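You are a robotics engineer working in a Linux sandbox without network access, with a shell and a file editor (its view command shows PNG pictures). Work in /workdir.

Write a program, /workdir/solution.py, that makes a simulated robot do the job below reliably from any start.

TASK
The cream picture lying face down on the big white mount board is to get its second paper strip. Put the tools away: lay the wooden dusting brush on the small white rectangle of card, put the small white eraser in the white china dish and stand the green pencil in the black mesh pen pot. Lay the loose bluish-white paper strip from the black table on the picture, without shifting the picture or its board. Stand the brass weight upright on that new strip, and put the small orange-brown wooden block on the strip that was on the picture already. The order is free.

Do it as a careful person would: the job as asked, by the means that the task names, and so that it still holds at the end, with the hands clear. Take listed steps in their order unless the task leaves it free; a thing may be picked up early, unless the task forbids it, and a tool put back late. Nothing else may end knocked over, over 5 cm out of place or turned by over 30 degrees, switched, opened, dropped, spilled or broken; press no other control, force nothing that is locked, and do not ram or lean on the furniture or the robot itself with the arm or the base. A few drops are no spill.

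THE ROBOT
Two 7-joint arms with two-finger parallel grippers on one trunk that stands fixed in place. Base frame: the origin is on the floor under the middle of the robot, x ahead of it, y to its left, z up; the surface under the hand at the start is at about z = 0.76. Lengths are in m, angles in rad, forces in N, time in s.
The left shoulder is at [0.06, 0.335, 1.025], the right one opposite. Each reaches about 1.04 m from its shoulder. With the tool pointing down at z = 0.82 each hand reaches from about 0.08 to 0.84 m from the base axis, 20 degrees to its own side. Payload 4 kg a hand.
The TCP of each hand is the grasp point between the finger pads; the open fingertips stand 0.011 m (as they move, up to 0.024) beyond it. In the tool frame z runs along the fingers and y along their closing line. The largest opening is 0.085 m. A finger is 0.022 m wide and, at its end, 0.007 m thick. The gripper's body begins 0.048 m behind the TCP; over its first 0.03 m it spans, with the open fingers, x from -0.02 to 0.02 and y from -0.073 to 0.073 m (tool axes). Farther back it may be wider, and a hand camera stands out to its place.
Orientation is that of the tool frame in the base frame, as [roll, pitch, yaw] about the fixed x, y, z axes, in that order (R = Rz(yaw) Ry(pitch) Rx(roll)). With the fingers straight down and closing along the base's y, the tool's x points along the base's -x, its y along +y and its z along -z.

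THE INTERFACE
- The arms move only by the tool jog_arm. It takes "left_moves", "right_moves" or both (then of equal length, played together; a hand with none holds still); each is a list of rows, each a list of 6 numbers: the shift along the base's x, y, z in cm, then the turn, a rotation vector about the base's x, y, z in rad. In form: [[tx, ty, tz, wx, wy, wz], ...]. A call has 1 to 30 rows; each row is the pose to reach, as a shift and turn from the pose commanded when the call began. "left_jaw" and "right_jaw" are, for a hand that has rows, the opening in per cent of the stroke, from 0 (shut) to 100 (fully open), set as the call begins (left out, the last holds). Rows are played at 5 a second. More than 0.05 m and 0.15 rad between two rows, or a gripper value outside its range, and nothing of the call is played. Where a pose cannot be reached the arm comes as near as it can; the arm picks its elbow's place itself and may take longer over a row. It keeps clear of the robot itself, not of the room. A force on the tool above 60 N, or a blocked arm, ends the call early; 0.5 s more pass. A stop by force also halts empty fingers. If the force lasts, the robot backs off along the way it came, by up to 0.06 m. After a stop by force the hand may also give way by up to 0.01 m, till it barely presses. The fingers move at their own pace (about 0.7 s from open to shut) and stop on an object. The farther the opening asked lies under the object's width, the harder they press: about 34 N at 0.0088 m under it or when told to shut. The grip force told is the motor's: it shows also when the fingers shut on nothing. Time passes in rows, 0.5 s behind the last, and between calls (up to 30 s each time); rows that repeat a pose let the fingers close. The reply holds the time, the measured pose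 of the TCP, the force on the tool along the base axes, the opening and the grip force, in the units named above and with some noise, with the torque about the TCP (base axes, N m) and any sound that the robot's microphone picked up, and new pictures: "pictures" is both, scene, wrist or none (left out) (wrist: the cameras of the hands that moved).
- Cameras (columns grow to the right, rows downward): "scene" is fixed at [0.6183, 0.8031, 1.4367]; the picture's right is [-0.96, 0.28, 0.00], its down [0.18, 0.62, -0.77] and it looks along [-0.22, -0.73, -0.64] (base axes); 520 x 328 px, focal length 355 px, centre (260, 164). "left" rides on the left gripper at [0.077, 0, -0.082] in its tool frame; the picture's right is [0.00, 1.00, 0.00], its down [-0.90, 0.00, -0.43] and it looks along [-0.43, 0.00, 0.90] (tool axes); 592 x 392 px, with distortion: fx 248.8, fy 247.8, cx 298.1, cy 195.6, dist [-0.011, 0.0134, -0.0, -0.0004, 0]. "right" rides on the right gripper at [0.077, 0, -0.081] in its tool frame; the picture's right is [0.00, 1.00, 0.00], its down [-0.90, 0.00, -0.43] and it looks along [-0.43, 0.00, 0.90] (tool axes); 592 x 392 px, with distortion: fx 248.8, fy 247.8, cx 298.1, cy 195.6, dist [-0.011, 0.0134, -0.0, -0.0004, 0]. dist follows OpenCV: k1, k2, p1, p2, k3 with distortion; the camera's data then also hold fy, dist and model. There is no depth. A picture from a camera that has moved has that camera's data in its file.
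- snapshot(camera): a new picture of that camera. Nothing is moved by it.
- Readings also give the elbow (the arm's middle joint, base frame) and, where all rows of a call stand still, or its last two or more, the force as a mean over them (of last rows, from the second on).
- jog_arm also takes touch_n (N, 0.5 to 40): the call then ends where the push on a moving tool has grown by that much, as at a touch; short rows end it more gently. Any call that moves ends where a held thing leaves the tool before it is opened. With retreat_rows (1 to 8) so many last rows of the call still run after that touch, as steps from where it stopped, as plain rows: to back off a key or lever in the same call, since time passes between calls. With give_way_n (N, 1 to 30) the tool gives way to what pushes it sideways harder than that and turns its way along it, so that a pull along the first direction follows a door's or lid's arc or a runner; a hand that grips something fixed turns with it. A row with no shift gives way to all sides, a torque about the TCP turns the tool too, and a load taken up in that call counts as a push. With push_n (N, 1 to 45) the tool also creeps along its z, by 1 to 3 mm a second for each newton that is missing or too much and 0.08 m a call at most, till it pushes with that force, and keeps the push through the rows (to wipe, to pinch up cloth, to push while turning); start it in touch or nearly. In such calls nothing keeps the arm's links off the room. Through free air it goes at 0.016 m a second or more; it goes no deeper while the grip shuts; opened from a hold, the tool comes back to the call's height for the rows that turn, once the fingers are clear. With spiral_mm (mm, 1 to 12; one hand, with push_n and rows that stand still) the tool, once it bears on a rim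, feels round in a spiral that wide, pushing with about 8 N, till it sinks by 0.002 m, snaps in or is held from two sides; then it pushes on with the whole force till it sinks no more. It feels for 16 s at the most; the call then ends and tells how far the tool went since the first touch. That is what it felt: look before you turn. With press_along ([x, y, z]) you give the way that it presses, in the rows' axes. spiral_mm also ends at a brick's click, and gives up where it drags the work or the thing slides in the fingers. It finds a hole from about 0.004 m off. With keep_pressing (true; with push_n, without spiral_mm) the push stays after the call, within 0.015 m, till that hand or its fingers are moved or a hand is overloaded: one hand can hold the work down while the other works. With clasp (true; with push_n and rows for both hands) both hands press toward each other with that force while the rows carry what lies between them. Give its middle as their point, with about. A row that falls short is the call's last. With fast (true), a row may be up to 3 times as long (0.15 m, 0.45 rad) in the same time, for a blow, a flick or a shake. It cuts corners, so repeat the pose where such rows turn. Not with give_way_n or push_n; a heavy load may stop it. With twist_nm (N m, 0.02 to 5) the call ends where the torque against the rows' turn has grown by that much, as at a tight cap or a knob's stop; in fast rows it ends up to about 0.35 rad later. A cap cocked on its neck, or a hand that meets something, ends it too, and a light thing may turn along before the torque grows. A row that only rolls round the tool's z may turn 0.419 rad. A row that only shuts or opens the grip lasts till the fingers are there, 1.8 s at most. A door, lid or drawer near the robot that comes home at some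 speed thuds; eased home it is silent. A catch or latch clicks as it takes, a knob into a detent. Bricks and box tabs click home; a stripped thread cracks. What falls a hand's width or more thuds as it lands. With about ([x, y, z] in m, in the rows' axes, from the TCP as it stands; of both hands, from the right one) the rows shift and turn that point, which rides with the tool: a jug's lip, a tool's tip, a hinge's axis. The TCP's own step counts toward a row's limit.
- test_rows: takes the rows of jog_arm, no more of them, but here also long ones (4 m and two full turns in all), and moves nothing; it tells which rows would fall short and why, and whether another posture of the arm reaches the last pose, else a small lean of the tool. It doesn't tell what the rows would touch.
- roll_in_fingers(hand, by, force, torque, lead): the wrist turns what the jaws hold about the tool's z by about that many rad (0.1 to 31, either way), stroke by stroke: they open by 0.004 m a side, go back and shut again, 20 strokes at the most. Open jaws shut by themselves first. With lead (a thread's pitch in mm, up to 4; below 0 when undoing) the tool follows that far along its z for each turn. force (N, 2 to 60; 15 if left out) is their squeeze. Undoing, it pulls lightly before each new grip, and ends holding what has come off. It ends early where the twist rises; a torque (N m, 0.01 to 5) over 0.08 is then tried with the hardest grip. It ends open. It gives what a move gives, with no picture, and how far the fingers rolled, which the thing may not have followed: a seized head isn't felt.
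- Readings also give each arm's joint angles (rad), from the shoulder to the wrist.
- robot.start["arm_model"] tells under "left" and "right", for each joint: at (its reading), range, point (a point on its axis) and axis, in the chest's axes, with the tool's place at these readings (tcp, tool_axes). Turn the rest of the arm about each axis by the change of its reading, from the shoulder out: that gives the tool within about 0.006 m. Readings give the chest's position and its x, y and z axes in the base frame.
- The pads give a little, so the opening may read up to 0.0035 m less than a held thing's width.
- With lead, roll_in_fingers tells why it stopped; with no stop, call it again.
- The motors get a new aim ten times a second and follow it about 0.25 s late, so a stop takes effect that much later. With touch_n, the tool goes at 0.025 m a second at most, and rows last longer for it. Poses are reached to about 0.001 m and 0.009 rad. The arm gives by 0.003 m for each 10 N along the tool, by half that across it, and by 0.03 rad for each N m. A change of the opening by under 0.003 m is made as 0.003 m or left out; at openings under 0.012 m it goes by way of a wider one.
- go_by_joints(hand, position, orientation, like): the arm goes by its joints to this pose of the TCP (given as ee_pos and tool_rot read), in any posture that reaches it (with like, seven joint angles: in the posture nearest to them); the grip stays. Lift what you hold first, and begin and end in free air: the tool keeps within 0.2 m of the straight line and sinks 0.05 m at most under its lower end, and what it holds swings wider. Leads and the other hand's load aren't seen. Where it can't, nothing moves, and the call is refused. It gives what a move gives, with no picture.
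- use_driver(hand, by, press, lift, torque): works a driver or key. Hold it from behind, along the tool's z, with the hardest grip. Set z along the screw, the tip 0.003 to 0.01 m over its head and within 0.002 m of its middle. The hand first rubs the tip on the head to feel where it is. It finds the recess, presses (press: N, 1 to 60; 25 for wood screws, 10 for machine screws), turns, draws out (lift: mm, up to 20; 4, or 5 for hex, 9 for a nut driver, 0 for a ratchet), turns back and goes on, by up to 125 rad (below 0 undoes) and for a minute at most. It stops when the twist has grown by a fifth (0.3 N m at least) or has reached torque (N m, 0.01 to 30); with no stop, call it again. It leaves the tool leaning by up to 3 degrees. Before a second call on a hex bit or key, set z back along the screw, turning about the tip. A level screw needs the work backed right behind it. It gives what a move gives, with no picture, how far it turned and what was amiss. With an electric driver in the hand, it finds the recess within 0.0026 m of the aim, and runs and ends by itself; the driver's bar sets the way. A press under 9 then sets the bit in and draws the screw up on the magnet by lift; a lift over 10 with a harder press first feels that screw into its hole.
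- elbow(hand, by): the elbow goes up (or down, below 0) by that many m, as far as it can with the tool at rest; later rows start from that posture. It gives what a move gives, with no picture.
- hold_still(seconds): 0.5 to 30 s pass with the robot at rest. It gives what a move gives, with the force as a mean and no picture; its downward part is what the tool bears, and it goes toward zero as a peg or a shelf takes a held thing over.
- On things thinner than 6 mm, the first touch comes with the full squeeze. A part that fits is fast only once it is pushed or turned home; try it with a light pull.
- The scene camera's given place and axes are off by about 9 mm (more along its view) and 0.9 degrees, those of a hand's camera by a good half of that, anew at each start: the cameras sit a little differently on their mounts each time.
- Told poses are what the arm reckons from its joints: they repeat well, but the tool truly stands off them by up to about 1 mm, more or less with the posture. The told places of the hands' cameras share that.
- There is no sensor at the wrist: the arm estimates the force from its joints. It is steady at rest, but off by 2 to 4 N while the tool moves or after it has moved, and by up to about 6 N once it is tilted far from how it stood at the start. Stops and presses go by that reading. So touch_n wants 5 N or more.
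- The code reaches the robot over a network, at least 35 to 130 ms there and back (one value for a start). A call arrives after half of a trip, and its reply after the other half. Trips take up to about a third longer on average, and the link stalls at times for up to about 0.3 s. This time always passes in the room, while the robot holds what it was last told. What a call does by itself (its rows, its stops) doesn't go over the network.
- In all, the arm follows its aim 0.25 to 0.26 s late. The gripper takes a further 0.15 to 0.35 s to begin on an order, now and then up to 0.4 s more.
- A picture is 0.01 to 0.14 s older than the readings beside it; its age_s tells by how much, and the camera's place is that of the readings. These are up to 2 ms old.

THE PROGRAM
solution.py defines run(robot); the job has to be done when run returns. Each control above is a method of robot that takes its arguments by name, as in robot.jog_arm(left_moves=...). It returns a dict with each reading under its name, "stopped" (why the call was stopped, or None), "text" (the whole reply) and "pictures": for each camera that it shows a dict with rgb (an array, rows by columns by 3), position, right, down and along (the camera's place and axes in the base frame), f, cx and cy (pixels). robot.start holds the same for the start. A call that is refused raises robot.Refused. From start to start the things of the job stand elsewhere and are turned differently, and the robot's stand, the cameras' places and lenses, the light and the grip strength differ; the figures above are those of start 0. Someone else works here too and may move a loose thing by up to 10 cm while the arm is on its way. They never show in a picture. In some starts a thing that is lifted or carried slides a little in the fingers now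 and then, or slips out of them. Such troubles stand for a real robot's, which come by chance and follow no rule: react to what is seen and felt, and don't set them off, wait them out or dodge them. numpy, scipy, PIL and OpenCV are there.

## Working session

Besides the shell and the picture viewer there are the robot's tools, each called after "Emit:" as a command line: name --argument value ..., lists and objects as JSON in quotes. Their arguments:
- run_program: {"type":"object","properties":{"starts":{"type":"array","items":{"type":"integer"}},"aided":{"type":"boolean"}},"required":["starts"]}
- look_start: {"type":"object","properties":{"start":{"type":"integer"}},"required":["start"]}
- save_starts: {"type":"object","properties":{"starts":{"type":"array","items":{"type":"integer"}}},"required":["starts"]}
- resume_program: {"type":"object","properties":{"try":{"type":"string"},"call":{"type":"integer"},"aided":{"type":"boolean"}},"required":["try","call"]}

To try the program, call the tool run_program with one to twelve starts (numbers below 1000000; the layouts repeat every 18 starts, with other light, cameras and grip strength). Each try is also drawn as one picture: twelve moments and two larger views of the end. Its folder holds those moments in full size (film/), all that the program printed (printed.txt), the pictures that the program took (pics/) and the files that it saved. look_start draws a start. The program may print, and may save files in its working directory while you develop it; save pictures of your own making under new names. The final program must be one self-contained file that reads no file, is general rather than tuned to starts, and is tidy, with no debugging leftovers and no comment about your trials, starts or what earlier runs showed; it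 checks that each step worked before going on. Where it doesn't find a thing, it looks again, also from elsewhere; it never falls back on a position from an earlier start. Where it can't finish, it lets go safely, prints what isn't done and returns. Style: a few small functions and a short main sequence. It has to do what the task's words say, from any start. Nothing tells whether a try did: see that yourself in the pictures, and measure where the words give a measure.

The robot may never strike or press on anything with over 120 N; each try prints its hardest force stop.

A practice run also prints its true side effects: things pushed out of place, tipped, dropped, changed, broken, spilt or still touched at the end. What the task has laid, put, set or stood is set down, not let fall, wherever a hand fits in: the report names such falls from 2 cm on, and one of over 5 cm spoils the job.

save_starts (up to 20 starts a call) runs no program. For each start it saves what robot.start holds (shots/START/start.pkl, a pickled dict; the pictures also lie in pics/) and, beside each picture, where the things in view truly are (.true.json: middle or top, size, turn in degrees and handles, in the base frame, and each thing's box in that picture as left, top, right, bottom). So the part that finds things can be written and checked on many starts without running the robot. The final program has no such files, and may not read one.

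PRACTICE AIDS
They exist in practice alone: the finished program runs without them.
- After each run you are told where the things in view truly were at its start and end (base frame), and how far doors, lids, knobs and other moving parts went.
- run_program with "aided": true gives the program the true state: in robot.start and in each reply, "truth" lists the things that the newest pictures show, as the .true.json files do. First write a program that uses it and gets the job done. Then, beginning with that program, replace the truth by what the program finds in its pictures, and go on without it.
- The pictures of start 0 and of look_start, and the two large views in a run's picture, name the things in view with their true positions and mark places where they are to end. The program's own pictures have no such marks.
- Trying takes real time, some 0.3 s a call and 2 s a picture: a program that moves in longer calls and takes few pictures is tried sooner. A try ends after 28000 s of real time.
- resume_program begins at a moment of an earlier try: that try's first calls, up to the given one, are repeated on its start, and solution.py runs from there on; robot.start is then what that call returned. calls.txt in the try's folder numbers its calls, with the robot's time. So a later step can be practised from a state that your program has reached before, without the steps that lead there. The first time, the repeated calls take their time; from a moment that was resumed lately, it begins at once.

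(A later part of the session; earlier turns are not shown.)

Emit:
run_program --starts '[96,97,98,99,100,101,102,103,104]'

```text
start 96: the program ran to its end; ended at 310 s after 151 calls; force stops 0; side effects: none; picture: runs/050_start96/film.png
truly, at the start (base frame, m): flat dusting brush middle [0.308, 0.22, 0.765], turned 0.0 degrees; mount board offcut middle [0.754, 0.301, 0.761], turned -124.0 degrees; eraser middle [0.326, 0.086, 0.767], turned -142.0 degrees; white china dish middle [0.397, -0.459, 0.781], turned -175.0 degrees; green pencil middle [0.581, 0.281, 0.764], turned -79.0 degrees; pen pot middle [0.731, 0.031, 0.809], turned -120.0 degrees; paper strip middle [0.33, -0.23, 0.76], its own corners [[0.302, -0.082, 0.76], [0.312, -0.379, 0.76], [0.358, -0.378, 0.761], [0.348, -0.081, 0.761]], 100% lying open; watercolour picture middle [0.375, 0.171, 0.761], its own corners [[0.287, 0.309, 0.762], [0.298, 0.026, 0.762], [0.462, 0.032, 0.762], [0.451, 0.315, 0.762]], 100% lying open; brass paper weight middle [0.439, -0.179, 0.782], turned 59.0 degrees; pine offcut middle [0.568, 0.079, 0.767], turned 172.0 degrees; picture's paper strip middle [0.432, 0.181, 0.762], its own corners [[0.403, 0.328, 0.763], [0.415, 0.031, 0.763], [0.461, 0.033, 0.762], [0.449, 0.33, 0.762]], 100% lying open; white mount board middle [0.376, 0.168, 0.761], turned -88.0 degrees
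truly, at the end (base frame, m): flat dusting brush middle [0.754, 0.301, 0.766], turned -34.0 degrees; mount board offcut middle [0.754, 0.301, 0.761], turned -124.0 degrees; eraser middle [0.395, -0.46, 0.771], turned 165.0 degrees; white china dish middle [0.397, -0.459, 0.781], turned -175.0 degrees; green pencil middle [0.734, 0.018, 0.833], turned 106.0 degrees; pen pot middle [0.731, 0.031, 0.809], turned -120.0 degrees; paper strip middle [0.359, 0.171, 0.761], its own corners [[0.329, 0.319, 0.762], [0.343, 0.022, 0.763], [0.389, 0.024, 0.763], [0.376, 0.321, 0.763]], 100% lying open; watercolour picture middle [0.375, 0.171, 0.761], its own corners [[0.287, 0.309, 0.762], [0.298, 0.026, 0.762], [0.462, 0.032, 0.762], [0.451, 0.315, 0.762]], 100% lying open; brass paper weight middle [0.36, 0.172, 0.783], turned 92.0 degrees; pine offcut middle [0.43, 0.179, 0.768], turned 92.0 degrees; picture's paper strip middle [0.432, 0.181, 0.762], its own corners [[0.402, 0.328, 0.763], [0.415, 0.031, 0.763], [0.462, 0.033, 0.762], [0.449, 0.33, 0.762]], 100% lying open; opened tape roll middle [0.421, 0.514, 0.775], turned -90.0 degrees; bone folder middle [0.325, -0.75, 0.763], turned 78.0 degrees; aluminium ruler middle [0.572, 0.433, 0.764], turned -88.0 degrees; near turn button middle [0.541, -0.333, 0.792], turned to 0.0 degrees (shut 0.0, open 90.0); brown backing board middle [0.6, -0.755, 0.761], turned 1.0 degrees
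truly, parts that move: near turn button turns from 0 (shut) to 90 (open) degrees: 0 at the start, 0 to 0 on the way, 0 at the end; left turn button turns from 0 (shut) to 90 (open) degrees: 0 at the start, 0 to 0 on the way, 0 at the end; right turn button turns from 0 (shut) to 90 (open) degrees: 0 at the start, 0 to 0 on the way, 0 at the end; far turn button turns from 0 (shut) to 90 (open) degrees: 0 at the start, 0 to 0 on the way, 0 at the end
All done.

start 97: the program ran to its end; ended at 280 s after 147 calls; force stops 0; side effects: none; picture: runs/050_start97/film.png
truly, at the start (base frame, m): flat dusting brush middle [0.358, 0.37, 0.765], turned 0.0 degrees; mount board offcut middle [0.684, 0.457, 0.761], turned 120.0 degrees; eraser middle [0.415, 0.25, 0.767], turned 48.0 degrees; white china dish middle [0.496, -0.165, 0.781], turned 9.0 degrees; green pencil middle [0.704, 0.281, 0.764], turned -5.0 degrees; pen pot middle [0.82, 0.165, 0.809], turned 106.0 degrees; paper strip middle [0.38, -0.08, 0.76], its own corners [[0.352, 0.068, 0.76], [0.362, -0.229, 0.76], [0.408, -0.228, 0.761], [0.398, 0.069, 0.761]], 100% lying open; watercolour picture middle [0.425, 0.32, 0.761], its own corners [[0.337, 0.459, 0.762], [0.348, 0.176, 0.762], [0.512, 0.182, 0.762], [0.501, 0.465, 0.762]], 100% lying open; brass paper weight middle [0.489, 0.025, 0.782], turned -74.0 degrees; pine offcut middle [0.599, 0.095, 0.767], turned -53.0 degrees; picture's paper strip middle [0.482, 0.33, 0.762], its own corners [[0.453, 0.478, 0.763], [0.465, 0.181, 0.763], [0.512, 0.183, 0.762], [0.499, 0.48, 0.762]], 100% lying open; white mount board middle [0.426, 0.318, 0.761], turned -88.0 degrees; third length of tape middle [0.464, 0.642, 0.775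], its own corners [[0.45, 0.651, 0.761], [0.48, 0.64, 0.761], [0.481, 0.641, 0.79], [0.45, 0.65, 0.79]], 18% lying open; second length of tape middle [0.492, 0.654, 0.775], its own corners [[0.481, 0.64, 0.761], [0.495, 0.673, 0.761], [0.496, 0.669, 0.79], [0.482, 0.641, 0.79]], 19% lying open; opened tape roll middle [0.471, 0.664, 0.775], turned -90.0 degrees; fourth length of tape middle [0.449, 0.668, 0.775], its own corners [[0.456, 0.684, 0.761], [0.449, 0.652, 0.761], [0.45, 0.651, 0.79], [0.457, 0.684, 0.79]], 19% lying open
truly, at the end (base frame, m): flat dusting brush middle [0.686, 0.457, 0.766], turned 30.0 degrees; mount board offcut middle [0.684, 0.457, 0.761], turned 120.0 degrees; eraser middle [0.502, -0.168, 0.771], turned -30.0 degrees; white china dish middle [0.496, -0.165, 0.781], turned 9.0 degrees; green pencil middle [0.823, 0.152, 0.833], turned 104.0 degrees; pen pot middle [0.82, 0.165, 0.809], turned 106.0 degrees; paper strip middle [0.412, 0.323, 0.761], its own corners [[0.38, 0.47, 0.762], [0.398, 0.174, 0.763], [0.444, 0.176, 0.763], [0.427, 0.473, 0.763]], 100% lying open; watercolour picture middle [0.425, 0.32, 0.761], its own corners [[0.337, 0.459, 0.762], [0.348, 0.176, 0.762], [0.512, 0.182, 0.762], [0.501, 0.465, 0.762]], 100% lying open; brass paper weight middle [0.413, 0.324, 0.783], turned -54.0 degrees; pine offcut middle [0.482, 0.329, 0.768], turned -88.0 degrees; picture's paper strip middle [0.482, 0.33, 0.762], its own corners [[0.453, 0.478, 0.763], [0.465, 0.181, 0.763], [0.512, 0.183, 0.762], [0.499, 0.48, 0.762]], 100% lying open; bone folder middle [0.375, -0.6, 0.763], turned 78.0 degrees; opened tape roll middle [0.471, 0.664, 0.775], turned -90.0 degrees; second length of tape middle [0.492, 0.654, 0.775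], its own corners [[0.481, 0.64, 0.761], [0.495, 0.673, 0.761], [0.496, 0.669, 0.79], [0.482, 0.641, 0.79]], 19% lying open; aluminium ruler middle [0.622, 0.583, 0.764], turned -88.0 degrees; brown backing board middle [0.65, -0.605, 0.761], turned 1.0 degrees
truly, parts that move: near turn button turns from 0 (shut) to 90 (open) degrees: 0 at the start, 0 to 0 on the way, 0 at the end; left turn button turns from 0 (shut) to 90 (open) degrees: 0 at the start, 0 to 0 on the way, 0 at the end; far turn button turns from 0 (shut) to 90 (open) degrees: 0 at the start, 0 to 0 on the way, 0 at the end
All done.

start 98: the program ran to its end; ended at 294 s after 147 calls; force stops 0; side effects: none; picture: runs/050_start98/film.png
truly, at the start (base frame, m): flat dusting brush middle [0.408, 0.27, 0.765], turned 0.0 degrees; mount board offcut middle [0.873, 0.267, 0.761], turned -174.0 degrees; eraser middle [0.453, 0.168, 0.767], turned 5.0 degrees; white china dish middle [0.534, -0.204, 0.781], turned -85.0 degrees; green pencil middle [0.78, 0.384, 0.764], turned -176.0 degrees; pen pot middle [0.844, 0.068, 0.809], turned -56.0 degrees; paper strip middle [0.43, -0.18, 0.76], its own corners [[0.402, -0.032, 0.76], [0.412, -0.329, 0.76], [0.458, -0.328, 0.761], [0.448, -0.031, 0.761]], 100% lying open; watercolour picture middle [0.475, 0.22, 0.761], its own corners [[0.387, 0.359, 0.762], [0.398, 0.076, 0.762], [0.562, 0.082, 0.762], [0.551, 0.365, 0.762]], 100% lying open; brass paper weight middle [0.638, 0.085, 0.782], turned 79.0 degrees; pine offcut middle [0.637, 0.199, 0.767], turned -37.0 degrees; picture's paper strip middle [0.532, 0.23, 0.762], its own corners [[0.503, 0.378, 0.763], [0.515, 0.081, 0.763], [0.562, 0.083, 0.762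], [0.549, 0.38, 0.762]], 100% lying open; white mount board middle [0.476, 0.218, 0.761], turned -88.0 degrees
truly, at the end (base frame, m): flat dusting brush middle [0.872, 0.268, 0.766], turned -84.0 degrees; mount board offcut middle [0.873, 0.267, 0.761], turned -174.0 degrees; eraser middle [0.54, -0.203, 0.771], turned 15.0 degrees; white china dish middle [0.534, -0.204, 0.781], turned -85.0 degrees; green pencil middle [0.845, 0.052, 0.836], turned -79.0 degrees; pen pot middle [0.844, 0.068, 0.809], turned -56.0 degrees; paper strip middle [0.46, 0.222, 0.761], its own corners [[0.43, 0.369, 0.762], [0.445, 0.073, 0.763], [0.491, 0.075, 0.763], [0.476, 0.371, 0.763]], 100% lying open; watercolour picture middle [0.475, 0.221, 0.761], its own corners [[0.388, 0.359, 0.762], [0.398, 0.076, 0.762], [0.562, 0.082, 0.762], [0.551, 0.365, 0.762]], 100% lying open; brass paper weight middle [0.46, 0.224, 0.783], turned 96.0 degrees; pine offcut middle [0.532, 0.229, 0.768], turned -87.0 degrees; picture's paper strip middle [0.532, 0.23, 0.762], its own corners [[0.503, 0.378, 0.763], [0.515, 0.081, 0.763], [0.561, 0.083, 0.762], [0.549, 0.38, 0.762]], 100% lying open; opened tape roll middle [0.521, 0.564, 0.775], turned -90.0 degrees; first length of tape middle [0.527, 0.583, 0.776], its own corners [[0.545, 0.573, 0.761], [0.506, 0.584, 0.764], [0.505, 0.584, 0.79], [0.545, 0.569, 0.79]], 18% lying open; second length of tape middle [0.542, 0.554, 0.775], its own corners [[0.531, 0.54, 0.761], [0.545, 0.573, 0.761], [0.546, 0.569, 0.79], [0.532, 0.541, 0.79]], 19% lying open; bone folder middle [0.425, -0.7, 0.763], turned 78.0 degrees; aluminium ruler middle [0.672, 0.483, 0.764], turned -88.0 degrees
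truly, parts that move: near turn button turns from 0 (shut) to 90 (open) degrees: 0 at the start, 0 to 0 on the way, 0 at the end; left turn button turns from 0 (shut) to 90 (open) degrees: 0 at the start, 0 to 0 on the way, 0 at the end; far turn button turns from 0 (shut) to 90 (open) degrees: 0 at the start, 0 to 0 on the way, 0 at the end
All done.

start 99: the program ran to its end; ended at 359 s after 163 calls; force stops 0; side effects: none; picture: runs/050_start99/film.png
truly, at the start (base frame, m): flat dusting brush middle [0.308, 0.27, 0.765], turned 0.0 degrees; mount board offcut middle [0.764, 0.229, 0.761], turned 61.0 degrees; eraser middle [0.348, 0.174, 0.767], turned 56.0 degrees; white china dish middle [0.363, -0.47, 0.781], turned 96.0 degrees; green pencil middle [0.634, 0.39, 0.764], turned -5.0 degrees; pen pot middle [0.723, 0.018, 0.809], turned 134.0 degrees; paper strip middle [0.33, -0.18, 0.76], its own corners [[0.302, -0.032, 0.76], [0.312, -0.329, 0.76], [0.358, -0.328, 0.761], [0.348, -0.031, 0.761]], 100% lying open; watercolour picture middle [0.375, 0.22, 0.761], its own corners [[0.287, 0.359, 0.762], [0.298, 0.076, 0.762], [0.462, 0.082, 0.762], [0.451, 0.365, 0.762]], 100% lying open; brass paper weight middle [0.609, 0.096, 0.782], turned 39.0 degrees; pine offcut middle [0.4, -0.02, 0.767], turned -94.0 degrees; picture's paper strip middle [0.432, 0.23, 0.762], its own corners [[0.403, 0.378, 0.763], [0.415, 0.081, 0.763], [0.462, 0.083, 0.762], [0.449, 0.38, 0.762]], 100% lying open; white mount board middle [0.376, 0.218, 0.761], turned -88.0 degrees; near turn button middle [0.54, -0.283, 0.792], turned to 0.0 degrees (shut 0.0, open 90.0)
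truly, at the end (base frame, m): flat dusting brush middle [0.766, 0.229, 0.766], turned -29.0 degrees; mount board offcut middle [0.764, 0.229, 0.761], turned 61.0 degrees; eraser middle [0.366, -0.471, 0.771], turned -30.0 degrees; white china dish middle [0.363, -0.47, 0.781], turned 96.0 degrees; green pencil middle [0.727, 0.002, 0.835], turned -75.0 degrees; pen pot middle [0.723, 0.018, 0.809], turned 134.0 degrees; paper strip middle [0.363, 0.224, 0.761], its own corners [[0.332, 0.371, 0.762], [0.347, 0.074, 0.763], [0.394, 0.077, 0.763], [0.378, 0.373, 0.763]], 100% lying open; watercolour picture middle [0.375, 0.22, 0.761], its own corners [[0.287, 0.359, 0.762], [0.298, 0.076, 0.762], [0.462, 0.082, 0.762], [0.451, 0.365, 0.762]], 100% lying open; brass paper weight middle [0.367, 0.225, 0.783], turned -2.0 degrees; pine offcut middle [0.433, 0.23, 0.768], turned -88.0 degrees; picture's paper strip middle [0.432, 0.23, 0.762], its own corners [[0.403, 0.378, 0.763], [0.415, 0.081, 0.763], [0.462, 0.083, 0.762], [0.449, 0.38, 0.762]], 100% lying open; opened tape roll middle [0.421, 0.564, 0.775], turned -90.0 degrees; bone folder middle [0.325, -0.7, 0.763], turned 78.0 degrees; aluminium ruler middle [0.572, 0.483, 0.764], turned -88.0 degrees; brown backing board middle [0.6, -0.705, 0.761], turned 1.0 degrees; right turn button middle [0.677, -0.461, 0.792], turned to 0.0 degrees (shut 0.0, open 90.0)
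truly, parts that move: near turn button turns from 0 (shut) to 90 (open) degrees: 0 at the start, 0 to 0 on the way, 0 at the end; right turn button turns from 0 (shut) to 90 (open) degrees: 0 at the start, 0 to 0 on the way, 0 at the end; left turn button turns from 0 (shut) to 90 (open) degrees: 0 at the start, 0 to 0 on the way, 0 at the end; far turn button turns from 0 (shut) to 90 (open) degrees: 0 at the start, 0 to 0 on the way, 0 at the end
All done.

start 100: the program ran to its end; ended at 330 s after 163 calls; force stops 0; side effects: none; picture: runs/050_start100/film.png
truly, at the start (base frame, m): flat dusting brush middle [0.308, 0.42, 0.765], turned 0.0 degrees; mount board offcut middle [0.784, 0.44, 0.761], turned -21.0 degrees; eraser middle [0.358, 0.32, 0.767], turned -100.0 degrees; white china dish middle [0.445, -0.148, 0.781], turned 74.0 degrees; green pencil middle [0.601, 0.539, 0.764], turned 173.0 degrees; pen pot middle [0.73, 0.243, 0.809], turned 100.0 degrees; paper strip middle [0.33, -0.03, 0.76], its own corners [[0.302, 0.118, 0.76], [0.312, -0.179, 0.76], [0.358, -0.178, 0.761], [0.348, 0.119, 0.761]], 100% lying open; watercolour picture middle [0.375, 0.37, 0.761], its own corners [[0.287, 0.509, 0.762], [0.298, 0.226, 0.762], [0.462, 0.232, 0.762], [0.451, 0.515, 0.762]], 100% lying open; brass paper weight middle [0.416, 0.041, 0.782], turned -161.0 degrees; pine offcut middle [0.565, 0.315, 0.767], turned 80.0 degrees; picture's paper strip middle [0.432, 0.38, 0.762], its own corners [[0.403, 0.528, 0.763], [0.415, 0.231, 0.763], [0.462, 0.233, 0.762], [0.449, 0.53, 0.762]], 100% lying open; near turn button middle [0.541, -0.133, 0.792], turned to 0.0 degrees (shut 0.0, open 90.0); white mount board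 middle [0.376, 0.368, 0.761], turned -88.0 degrees; left turn button middle [0.653, 0.069, 0.792], turned to 0.0 degrees (shut 0.0, open 90.0); third length of tape middle [0.414, 0.692, 0.775], its own corners [[0.4, 0.701, 0.761], [0.431, 0.69, 0.761], [0.431, 0.691, 0.79], [0.4, 0.7, 0.79]], 18% lying open; second length of tape middle [0.442, 0.704, 0.775], its own corners [[0.431, 0.69, 0.761], [0.445, 0.723, 0.761], [0.446, 0.719, 0.79], [0.432, 0.691, 0.79]], 19% lying open
truly, at the end (base frame, m): flat dusting brush middle [0.785, 0.44, 0.766], turned -111.0 degrees; mount board offcut middle [0.784, 0.44, 0.761], turned -21.0 degrees; eraser middle [0.443, -0.147, 0.771], turned 166.0 degrees; white china dish middle [0.445, -0.148, 0.781], turned 74.0 degrees; green pencil middle [0.743, 0.237, 0.833], turned 163.0 degrees; pen pot middle [0.73, 0.243, 0.809], turned 100.0 degrees; paper strip middle [0.358, 0.374, 0.761], its own corners [[0.328, 0.521, 0.762], [0.342, 0.225, 0.762], [0.389, 0.227, 0.763], [0.375, 0.524, 0.763]], 100% lying open; watercolour picture middle [0.375, 0.37, 0.761], its own corners [[0.287, 0.509, 0.762], [0.298, 0.226, 0.762], [0.462, 0.232, 0.762], [0.451, 0.515, 0.762]], 100% lying open; brass paper weight middle [0.359, 0.375, 0.783], turned -106.0 degrees; pine offcut middle [0.431, 0.38, 0.768], turned -88.0 degrees; picture's paper strip middle [0.432, 0.38, 0.762], its own corners [[0.403, 0.528, 0.763], [0.415, 0.231, 0.763], [0.462, 0.233, 0.762], [0.449, 0.53, 0.762]], 100% lying open; bone folder middle [0.325, -0.55, 0.763], turned 78.0 degrees; second length of tape middle [0.442, 0.704, 0.775], its own corners [[0.431, 0.69, 0.761], [0.445, 0.723, 0.761], [0.446, 0.719, 0.79], [0.432, 0.691, 0.79]], 19% lying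 open; opened tape roll middle [0.421, 0.714, 0.775], turned -90.0 degrees; aluminium ruler middle [0.572, 0.633, 0.764], turned -88.0 degrees; brown backing board middle [0.6, -0.555, 0.761], turned 1.0 degrees
truly, parts that move: near turn button turns from 0 (shut) to 90 (open) degrees: 0 at the start, 0 to 0 on the way, 0 at the end; left turn button turns from 0 (shut) to 90 (open) degrees: 0 at the start, 0 to 0 on the way, 0 at the end; right turn button turns from 0 (shut) to 90 (open) degrees: 0 at the start, 0 to 0 on the way, 0 at the end; far turn button turns from 0 (shut) to 90 (open) degrees: 0 at the start, 0 to 0 on the way, 0 at the end
Setback: the weight did not get to the second strip.
Still to do: stand the weight on the second strip.
All done.

start 101: the program ran to its end; ended at 281 s after 146 calls; force stops 0; side effects: none; picture: runs/050_start101/film.png
truly, at the start (base frame, m): flat dusting brush middle [0.408, 0.22, 0.765], turned 0.0 degrees; mount board offcut middle [0.874, 0.273, 0.761], turned -30.0 degrees; eraser middle [0.462, 0.141, 0.767], turned -106.0 degrees; white china dish middle [0.54, -0.24, 0.781], turned 104.0 degrees; green pencil middle [0.688, 0.231, 0.764], turned 1.0 degrees; pen pot middle [0.813, 0.035, 0.809], turned 114.0 degrees; paper strip middle [0.43, -0.23, 0.76], its own corners [[0.402, -0.082, 0.76], [0.412, -0.379, 0.76], [0.458, -0.378, 0.761], [0.448, -0.081, 0.761]], 100% lying open; watercolour picture middle [0.475, 0.171, 0.761], its own corners [[0.387, 0.309, 0.762], [0.398, 0.026, 0.762], [0.562, 0.032, 0.762], [0.551, 0.315, 0.762]], 100% lying open; brass paper weight middle [0.684, 0.127, 0.782], turned 33.0 degrees; pine offcut middle [0.665, -0.003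, 0.767], turned -140.0 degrees; picture's paper strip middle [0.532, 0.181, 0.762], its own corners [[0.503, 0.328, 0.763], [0.515, 0.031, 0.763], [0.561, 0.033, 0.762], [0.549, 0.33, 0.762]], 100% lying open; white mount board middle [0.476, 0.168, 0.761], turned -88.0 degrees; near turn button middle [0.641, -0.333, 0.792], turned to 0.0 degrees (shut 0.0, open 90.0); left turn button middle [0.753, -0.131, 0.792], turned to 0.0 degrees (shut 0.0, open 90.0); third length of tape middle [0.514, 0.492, 0.775], its own corners [[0.499, 0.501, 0.761], [0.53, 0.49, 0.761], [0.531, 0.491, 0.79], [0.5, 0.5, 0.79]], 18% lying open
truly, at the end (base frame, m): flat dusting brush middle [0.876, 0.273, 0.766], turned 60.0 degrees; mount board offcut middle [0.874, 0.273, 0.761], turned -30.0 degrees; eraser middle [0.538, -0.24, 0.771], turned -180.0 degrees; white china dish middle [0.54, -0.24, 0.781], turned 104.0 degrees; green pencil middle [0.818, 0.023, 0.833], turned 114.0 degrees; pen pot middle [0.813, 0.035, 0.809], turned 114.0 degrees; paper strip middle [0.464, 0.172, 0.761], its own corners [[0.433, 0.319, 0.762], [0.449, 0.022, 0.763], [0.496, 0.025, 0.763], [0.479, 0.321, 0.763]], 100% lying open; watercolour picture middle [0.475, 0.171, 0.761], its own corners [[0.387, 0.309, 0.762], [0.398, 0.026, 0.762], [0.562, 0.032, 0.762], [0.551, 0.315, 0.762]], 100% lying open; brass paper weight middle [0.466, 0.171, 0.783], turned -10.0 degrees; pine offcut middle [0.532, 0.178, 0.768], turned -87.0 degrees; picture's paper strip middle [0.532, 0.181, 0.762], its own corners [[0.503, 0.328, 0.763], [0.515, 0.031, 0.763], [0.561, 0.033, 0.762], [0.549, 0.33, 0.762]], 100% lying open; opened tape roll middle [0.521, 0.514, 0.775], turned -90.0 degrees; bone folder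 middle [0.425, -0.75, 0.763], turned 78.0 degrees; aluminium ruler middle [0.672, 0.433, 0.764], turned -88.0 degrees; near turn button middle [0.641, -0.333, 0.792], turned to 0.0 degrees (shut 0.0, open 90.0); brown backing board middle [0.7, -0.755, 0.761], turned 1.0 degrees
truly, parts that move: near turn button turns from 0 (shut) to 90 (open) degrees: 0 at the start, 0 to 0 on the way, 0 at the end; left turn button turns from 0 (shut) to 90 (open) degrees: 0 at the start, 0 to 0 on the way, 0 at the end; far turn button turns from 0 (shut) to 90 (open) degrees: 0 at the start, 0 to 0 on the way, 0 at the end
All done.

start 102: the program ran to its end; ended at 291 s after 148 calls; force stops 0; side effects: none; picture: runs/050_start102/film.png
truly, at the start (base frame, m): flat dusting brush middle [0.308, 0.32, 0.765], turned 0.0 degrees; mount board offcut middle [0.655, 0.326, 0.761], turned 99.0 degrees; eraser middle [0.345, 0.238, 0.767], turned -109.0 degrees; white china dish middle [0.443, -0.252, 0.781], turned 3.0 degrees; green pencil middle [0.688, 0.452, 0.764], turned -159.0 degrees; pen pot middle [0.78, 0.081, 0.809], turned 88.0 degrees; paper strip middle [0.33, -0.13, 0.76], its own corners [[0.302, 0.018, 0.76], [0.312, -0.279, 0.76], [0.358, -0.278, 0.761], [0.348, 0.019, 0.761]], 100% lying open; watercolour picture middle [0.375, 0.27, 0.761], its own corners [[0.287, 0.409, 0.762], [0.298, 0.126, 0.762], [0.462, 0.132, 0.762], [0.451, 0.415, 0.762]], 100% lying open; brass paper weight middle [0.412, 0.046, 0.782], turned -167.0 degrees; pine offcut middle [0.616, 0.186, 0.767], turned 87.0 degrees; picture's paper strip middle [0.432, 0.28, 0.762], its own corners [[0.403, 0.428, 0.763], [0.415, 0.131, 0.763], [0.462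, 0.133, 0.762], [0.449, 0.43, 0.762]], 100% lying open; white mount board middle [0.376, 0.268, 0.761], turned -88.0 degrees; near turn button middle [0.541, -0.233, 0.792], turned to 0.0 degrees (shut 0.0, open 90.0)
truly, at the end (base frame, m): flat dusting brush middle [0.655, 0.327, 0.766], turned 9.0 degrees; mount board offcut middle [0.655, 0.326, 0.761], turned 99.0 degrees; eraser middle [0.441, -0.252, 0.771], turned -180.0 degrees; white china dish middle [0.443, -0.252, 0.781], turned 3.0 degrees; green pencil middle [0.78, 0.065, 0.836], turned -90.0 degrees; pen pot middle [0.78, 0.081, 0.809], turned 88.0 degrees; paper strip middle [0.361, 0.271, 0.761], its own corners [[0.33, 0.418, 0.762], [0.345, 0.122, 0.763], [0.391, 0.124, 0.763], [0.377, 0.421, 0.763]], 100% lying open; watercolour picture middle [0.375, 0.27, 0.761], its own corners [[0.287, 0.409, 0.762], [0.298, 0.126, 0.762], [0.462, 0.132, 0.762], [0.451, 0.415, 0.762]], 100% lying open; brass paper weight middle [0.361, 0.271, 0.783], turned -118.0 degrees; pine offcut middle [0.43, 0.284, 0.768], turned 93.0 degrees; picture's paper strip middle [0.432, 0.28, 0.762], its own corners [[0.403, 0.428, 0.763], [0.415, 0.131, 0.763], [0.461, 0.133, 0.762], [0.449, 0.43, 0.762]], 100% lying open; opened tape roll middle [0.421, 0.614, 0.775], turned -90.0 degrees; second length of tape middle [0.442, 0.604, 0.775], its own corners [[0.431, 0.59, 0.761], [0.445, 0.623, 0.761], [0.446, 0.619, 0.79], [0.432, 0.591, 0.79]], 19% lying open; bone folder middle [0.325, -0.65, 0.763], turned 78.0 degrees; aluminium ruler middle [0.572, 0.533, 0.764], turned -88.0 degrees; brown backing board middle [0.6, -0.655, 0.761], turned 1.0 degrees
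truly, parts that move: near turn button turns from 0 (shut) to 90 (open) degrees: 0 at the start, 0 to 0 on the way, 0 at the end; right turn button turns from 0 (shut) to 90 (open) degrees: 0 at the start, 0 to 0 on the way, 0 at the end; left turn button turns from 0 (shut) to 90 (open) degrees: 0 at the start, 0 to 0 on the way, 0 at the end; far turn button turns from 0 (shut) to 90 (open) degrees: 0 at the start, 0 to 0 on the way, 0 at the end
All done.

start 103: the program ran to its end; ended at 339 s after 179 calls; force stops 0; side effects: none; picture: runs/050_start103/film.png
truly, at the start (base frame, m): flat dusting brush middle [0.308, 0.32, 0.765], turned 0.0 degrees; mount board offcut middle [0.642, 0.267, 0.761], turned 100.0 degrees; eraser middle [0.37, 0.195, 0.767], turned 98.0 degrees; white china dish middle [0.278, -0.365, 0.781], turned 5.0 degrees; green pencil middle [0.768, 0.415, 0.764], turned -147.0 degrees; pen pot middle [0.768, 0.121, 0.809], turned -60.0 degrees; paper strip middle [0.33, -0.13, 0.76], its own corners [[0.302, 0.018, 0.76], [0.312, -0.279, 0.76], [0.358, -0.278, 0.761], [0.348, 0.019, 0.761]], 100% lying open; watercolour picture middle [0.375, 0.27, 0.761], its own corners [[0.287, 0.409, 0.762], [0.298, 0.126, 0.762], [0.462, 0.132, 0.762], [0.451, 0.415, 0.762]], 100% lying open; brass paper weight middle [0.476, -0.042, 0.782], turned 104.0 degrees; pine offcut middle [0.501, 0.028, 0.767], turned 1.0 degrees; picture's paper strip middle [0.432, 0.28, 0.762], its own corners [[0.403, 0.428, 0.763], [0.415, 0.131, 0.763], [0.462, 0.133, 0.762], [0.449, 0.43, 0.762]], 100% lying open; near turn button middle [0.541, -0.233, 0.792], turned to 0.0 degrees (shut 0.0, open 90.0); white mount board middle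 [0.376, 0.268, 0.761], turned -88.0 degrees; left turn button middle [0.653, -0.031, 0.792], turned to 0.0 degrees (shut 0.0, open 90.0); filler sheet middle [0.665, -0.221, 0.785], its own corners [[0.57, -0.066, 0.785], [0.57, -0.376, 0.785], [0.76, -0.376, 0.785], [0.76, -0.066, 0.785]], 100% lying open; white window mat middle [0.665, -0.221, 0.784], turned -90.0 degrees
truly, at the end (base frame, m): flat dusting brush middle [0.643, 0.267, 0.766], turned 10.0 degrees; mount board offcut middle [0.642, 0.267, 0.761], turned 100.0 degrees; eraser middle [0.285, -0.366, 0.771], turned 0.0 degrees; white china dish middle [0.278, -0.365, 0.781], turned 5.0 degrees; green pencil middle [0.768, 0.105, 0.835], turned -90.0 degrees; pen pot middle [0.768, 0.121, 0.809], turned -60.0 degrees; paper strip middle [0.359, 0.27, 0.761], its own corners [[0.331, 0.417, 0.762], [0.34, 0.121, 0.763], [0.387, 0.122, 0.763], [0.377, 0.419, 0.763]], 100% lying open; watercolour picture middle [0.375, 0.27, 0.761], its own corners [[0.287, 0.409, 0.762], [0.298, 0.126, 0.762], [0.462, 0.132, 0.762], [0.451, 0.415, 0.762]], 100% lying open; brass paper weight middle [0.361, 0.268, 0.783], turned 122.0 degrees; pine offcut middle [0.432, 0.28, 0.768], turned 91.0 degrees; picture's paper strip middle [0.432, 0.28, 0.762], its own corners [[0.403, 0.428, 0.763], [0.415, 0.131, 0.763], [0.461, 0.133, 0.762], [0.449, 0.43, 0.762]], 100% lying open; opened tape roll middle [0.421, 0.614, 0.775], turned -90.0 degrees; second length of tape middle [0.442, 0.604, 0.775], its own corners [[0.431, 0.59, 0.761], [0.445, 0.623, 0.761], [0.446, 0.619, 0.79], [0.432, 0.591, 0.79]], 19% lying open; bone folder middle [0.325, -0.65, 0.763], turned 78.0 degrees; aluminium ruler middle [0.572, 0.533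, 0.764], turned -88.0 degrees; brown backing board middle [0.6, -0.655, 0.761], turned 1.0 degrees
truly, parts that move: near turn button turns from 0 (shut) to 90 (open) degrees: 0 at the start, 0 to 0 on the way, 0 at the end; left turn button turns from 0 (shut) to 90 (open) degrees: 0 at the start, 0 to 0 on the way, 0 at the end; right turn button turns from 0 (shut) to 90 (open) degrees: 0 at the start, 0 to 0 on the way, 0 at the end; far turn button turns from 0 (shut) to 90 (open) degrees: 0 at the start, 0 to 0 on the way, 0 at the end
All done.

start 104: the program ran to its end; ended at 285 s after 146 calls; force stops 0; side effects: none; picture: runs/050_start104/film.png
truly, at the start (base frame, m): flat dusting brush middle [0.358, 0.42, 0.765], turned 0.0 degrees; mount board offcut middle [0.828, 0.417, 0.761], turned -155.0 degrees; eraser middle [0.387, 0.277, 0.767], turned -68.0 degrees; white china dish middle [0.481, -0.173, 0.781], turned -91.0 degrees; green pencil middle [0.598, 0.495, 0.764], turned -112.0 degrees; pen pot middle [0.827, 0.241, 0.809], turned -170.0 degrees; paper strip middle [0.38, -0.03, 0.76], its own corners [[0.352, 0.118, 0.76], [0.362, -0.179, 0.76], [0.408, -0.178, 0.761], [0.398, 0.119, 0.761]], 100% lying open; watercolour picture middle [0.425, 0.37, 0.761], its own corners [[0.337, 0.509, 0.762], [0.348, 0.226, 0.762], [0.512, 0.232, 0.762], [0.501, 0.515, 0.762]], 100% lying open; brass paper weight middle [0.521, 0.111, 0.782], turned 84.0 degrees; pine offcut middle [0.667, 0.333, 0.767], turned 103.0 degrees; picture's paper strip middle [0.482, 0.38, 0.762], its own corners [[0.453, 0.528, 0.763], [0.465, 0.231, 0.763], [0.512, 0.233, 0.762], [0.499, 0.53, 0.762]], 100% lying open; white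 mount board middle [0.426, 0.368, 0.761], turned -88.0 degrees; third length of tape middle [0.464, 0.692, 0.775], its own corners [[0.45, 0.701, 0.761], [0.481, 0.69, 0.761], [0.481, 0.691, 0.79], [0.45, 0.7, 0.79]], 18% lying open; second length of tape middle [0.492, 0.704, 0.775], its own corners [[0.481, 0.69, 0.761], [0.495, 0.723, 0.761], [0.496, 0.719, 0.79], [0.482, 0.691, 0.79]], 19% lying open; opened tape roll middle [0.471, 0.714, 0.775], turned -90.0 degrees; fourth length of tape middle [0.449, 0.718, 0.775], its own corners [[0.456, 0.734, 0.761], [0.449, 0.702, 0.761], [0.45, 0.701, 0.79], [0.457, 0.734, 0.79]], 19% lying open
truly, at the end (base frame, m): flat dusting brush middle [0.828, 0.417, 0.766], turned -64.0 degrees; mount board offcut middle [0.828, 0.417, 0.761], turned -155.0 degrees; eraser middle [0.485, -0.177, 0.771], turned -45.0 degrees; white china dish middle [0.481, -0.173, 0.781], turned -91.0 degrees; green pencil middle [0.84, 0.237, 0.833], turned 166.0 degrees; pen pot middle [0.827, 0.241, 0.809], turned -170.0 degrees; paper strip middle [0.413, 0.375, 0.761], its own corners [[0.381, 0.522, 0.762], [0.398, 0.226, 0.762], [0.445, 0.229, 0.763], [0.427, 0.524, 0.762]], 100% lying open; watercolour picture middle [0.425, 0.37, 0.761], its own corners [[0.337, 0.509, 0.762], [0.348, 0.226, 0.762], [0.512, 0.232, 0.762], [0.501, 0.515, 0.762]], 100% lying open; brass paper weight middle [0.413, 0.376, 0.783], turned 114.0 degrees; pine offcut middle [0.481, 0.381, 0.768], turned -87.0 degrees; picture's paper strip middle [0.482, 0.38, 0.762], its own corners [[0.453, 0.528, 0.763], [0.465, 0.231, 0.763], [0.512, 0.233, 0.762], [0.499, 0.53, 0.762]], 100% lying open; bone folder middle [0.375, -0.55, 0.763], turned 78.0 degrees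; opened tape roll middle [0.471, 0.714, 0.775], turned -90.0 degrees; second length of tape middle [0.492, 0.704, 0.775], its own corners [[0.481, 0.69, 0.761], [0.495, 0.723, 0.761], [0.496, 0.719, 0.79], [0.482, 0.691, 0.79]], 19% lying open; white mount board middle [0.426, 0.368, 0.761], turned -88.0 degrees; aluminium ruler middle [0.622, 0.633, 0.764], turned -88.0 degrees
truly, parts that move: near turn button turns from 0 (shut) to 90 (open) degrees: 0 at the start, 0 to 0 on the way, 0 at the end; right turn button turns from 0 (shut) to 90 (open) degrees: 0 at the start, 0 to 0 on the way, 0 at the end; left turn button turns from 0 (shut) to 90 (open) degrees: 0 at the start, 0 to 0 on the way, 0 at the end; far turn button turns from 0 (shut) to 90 (open) degrees: 0 at the start, 0 to 0 on the way, 0 at the end
All done.
```

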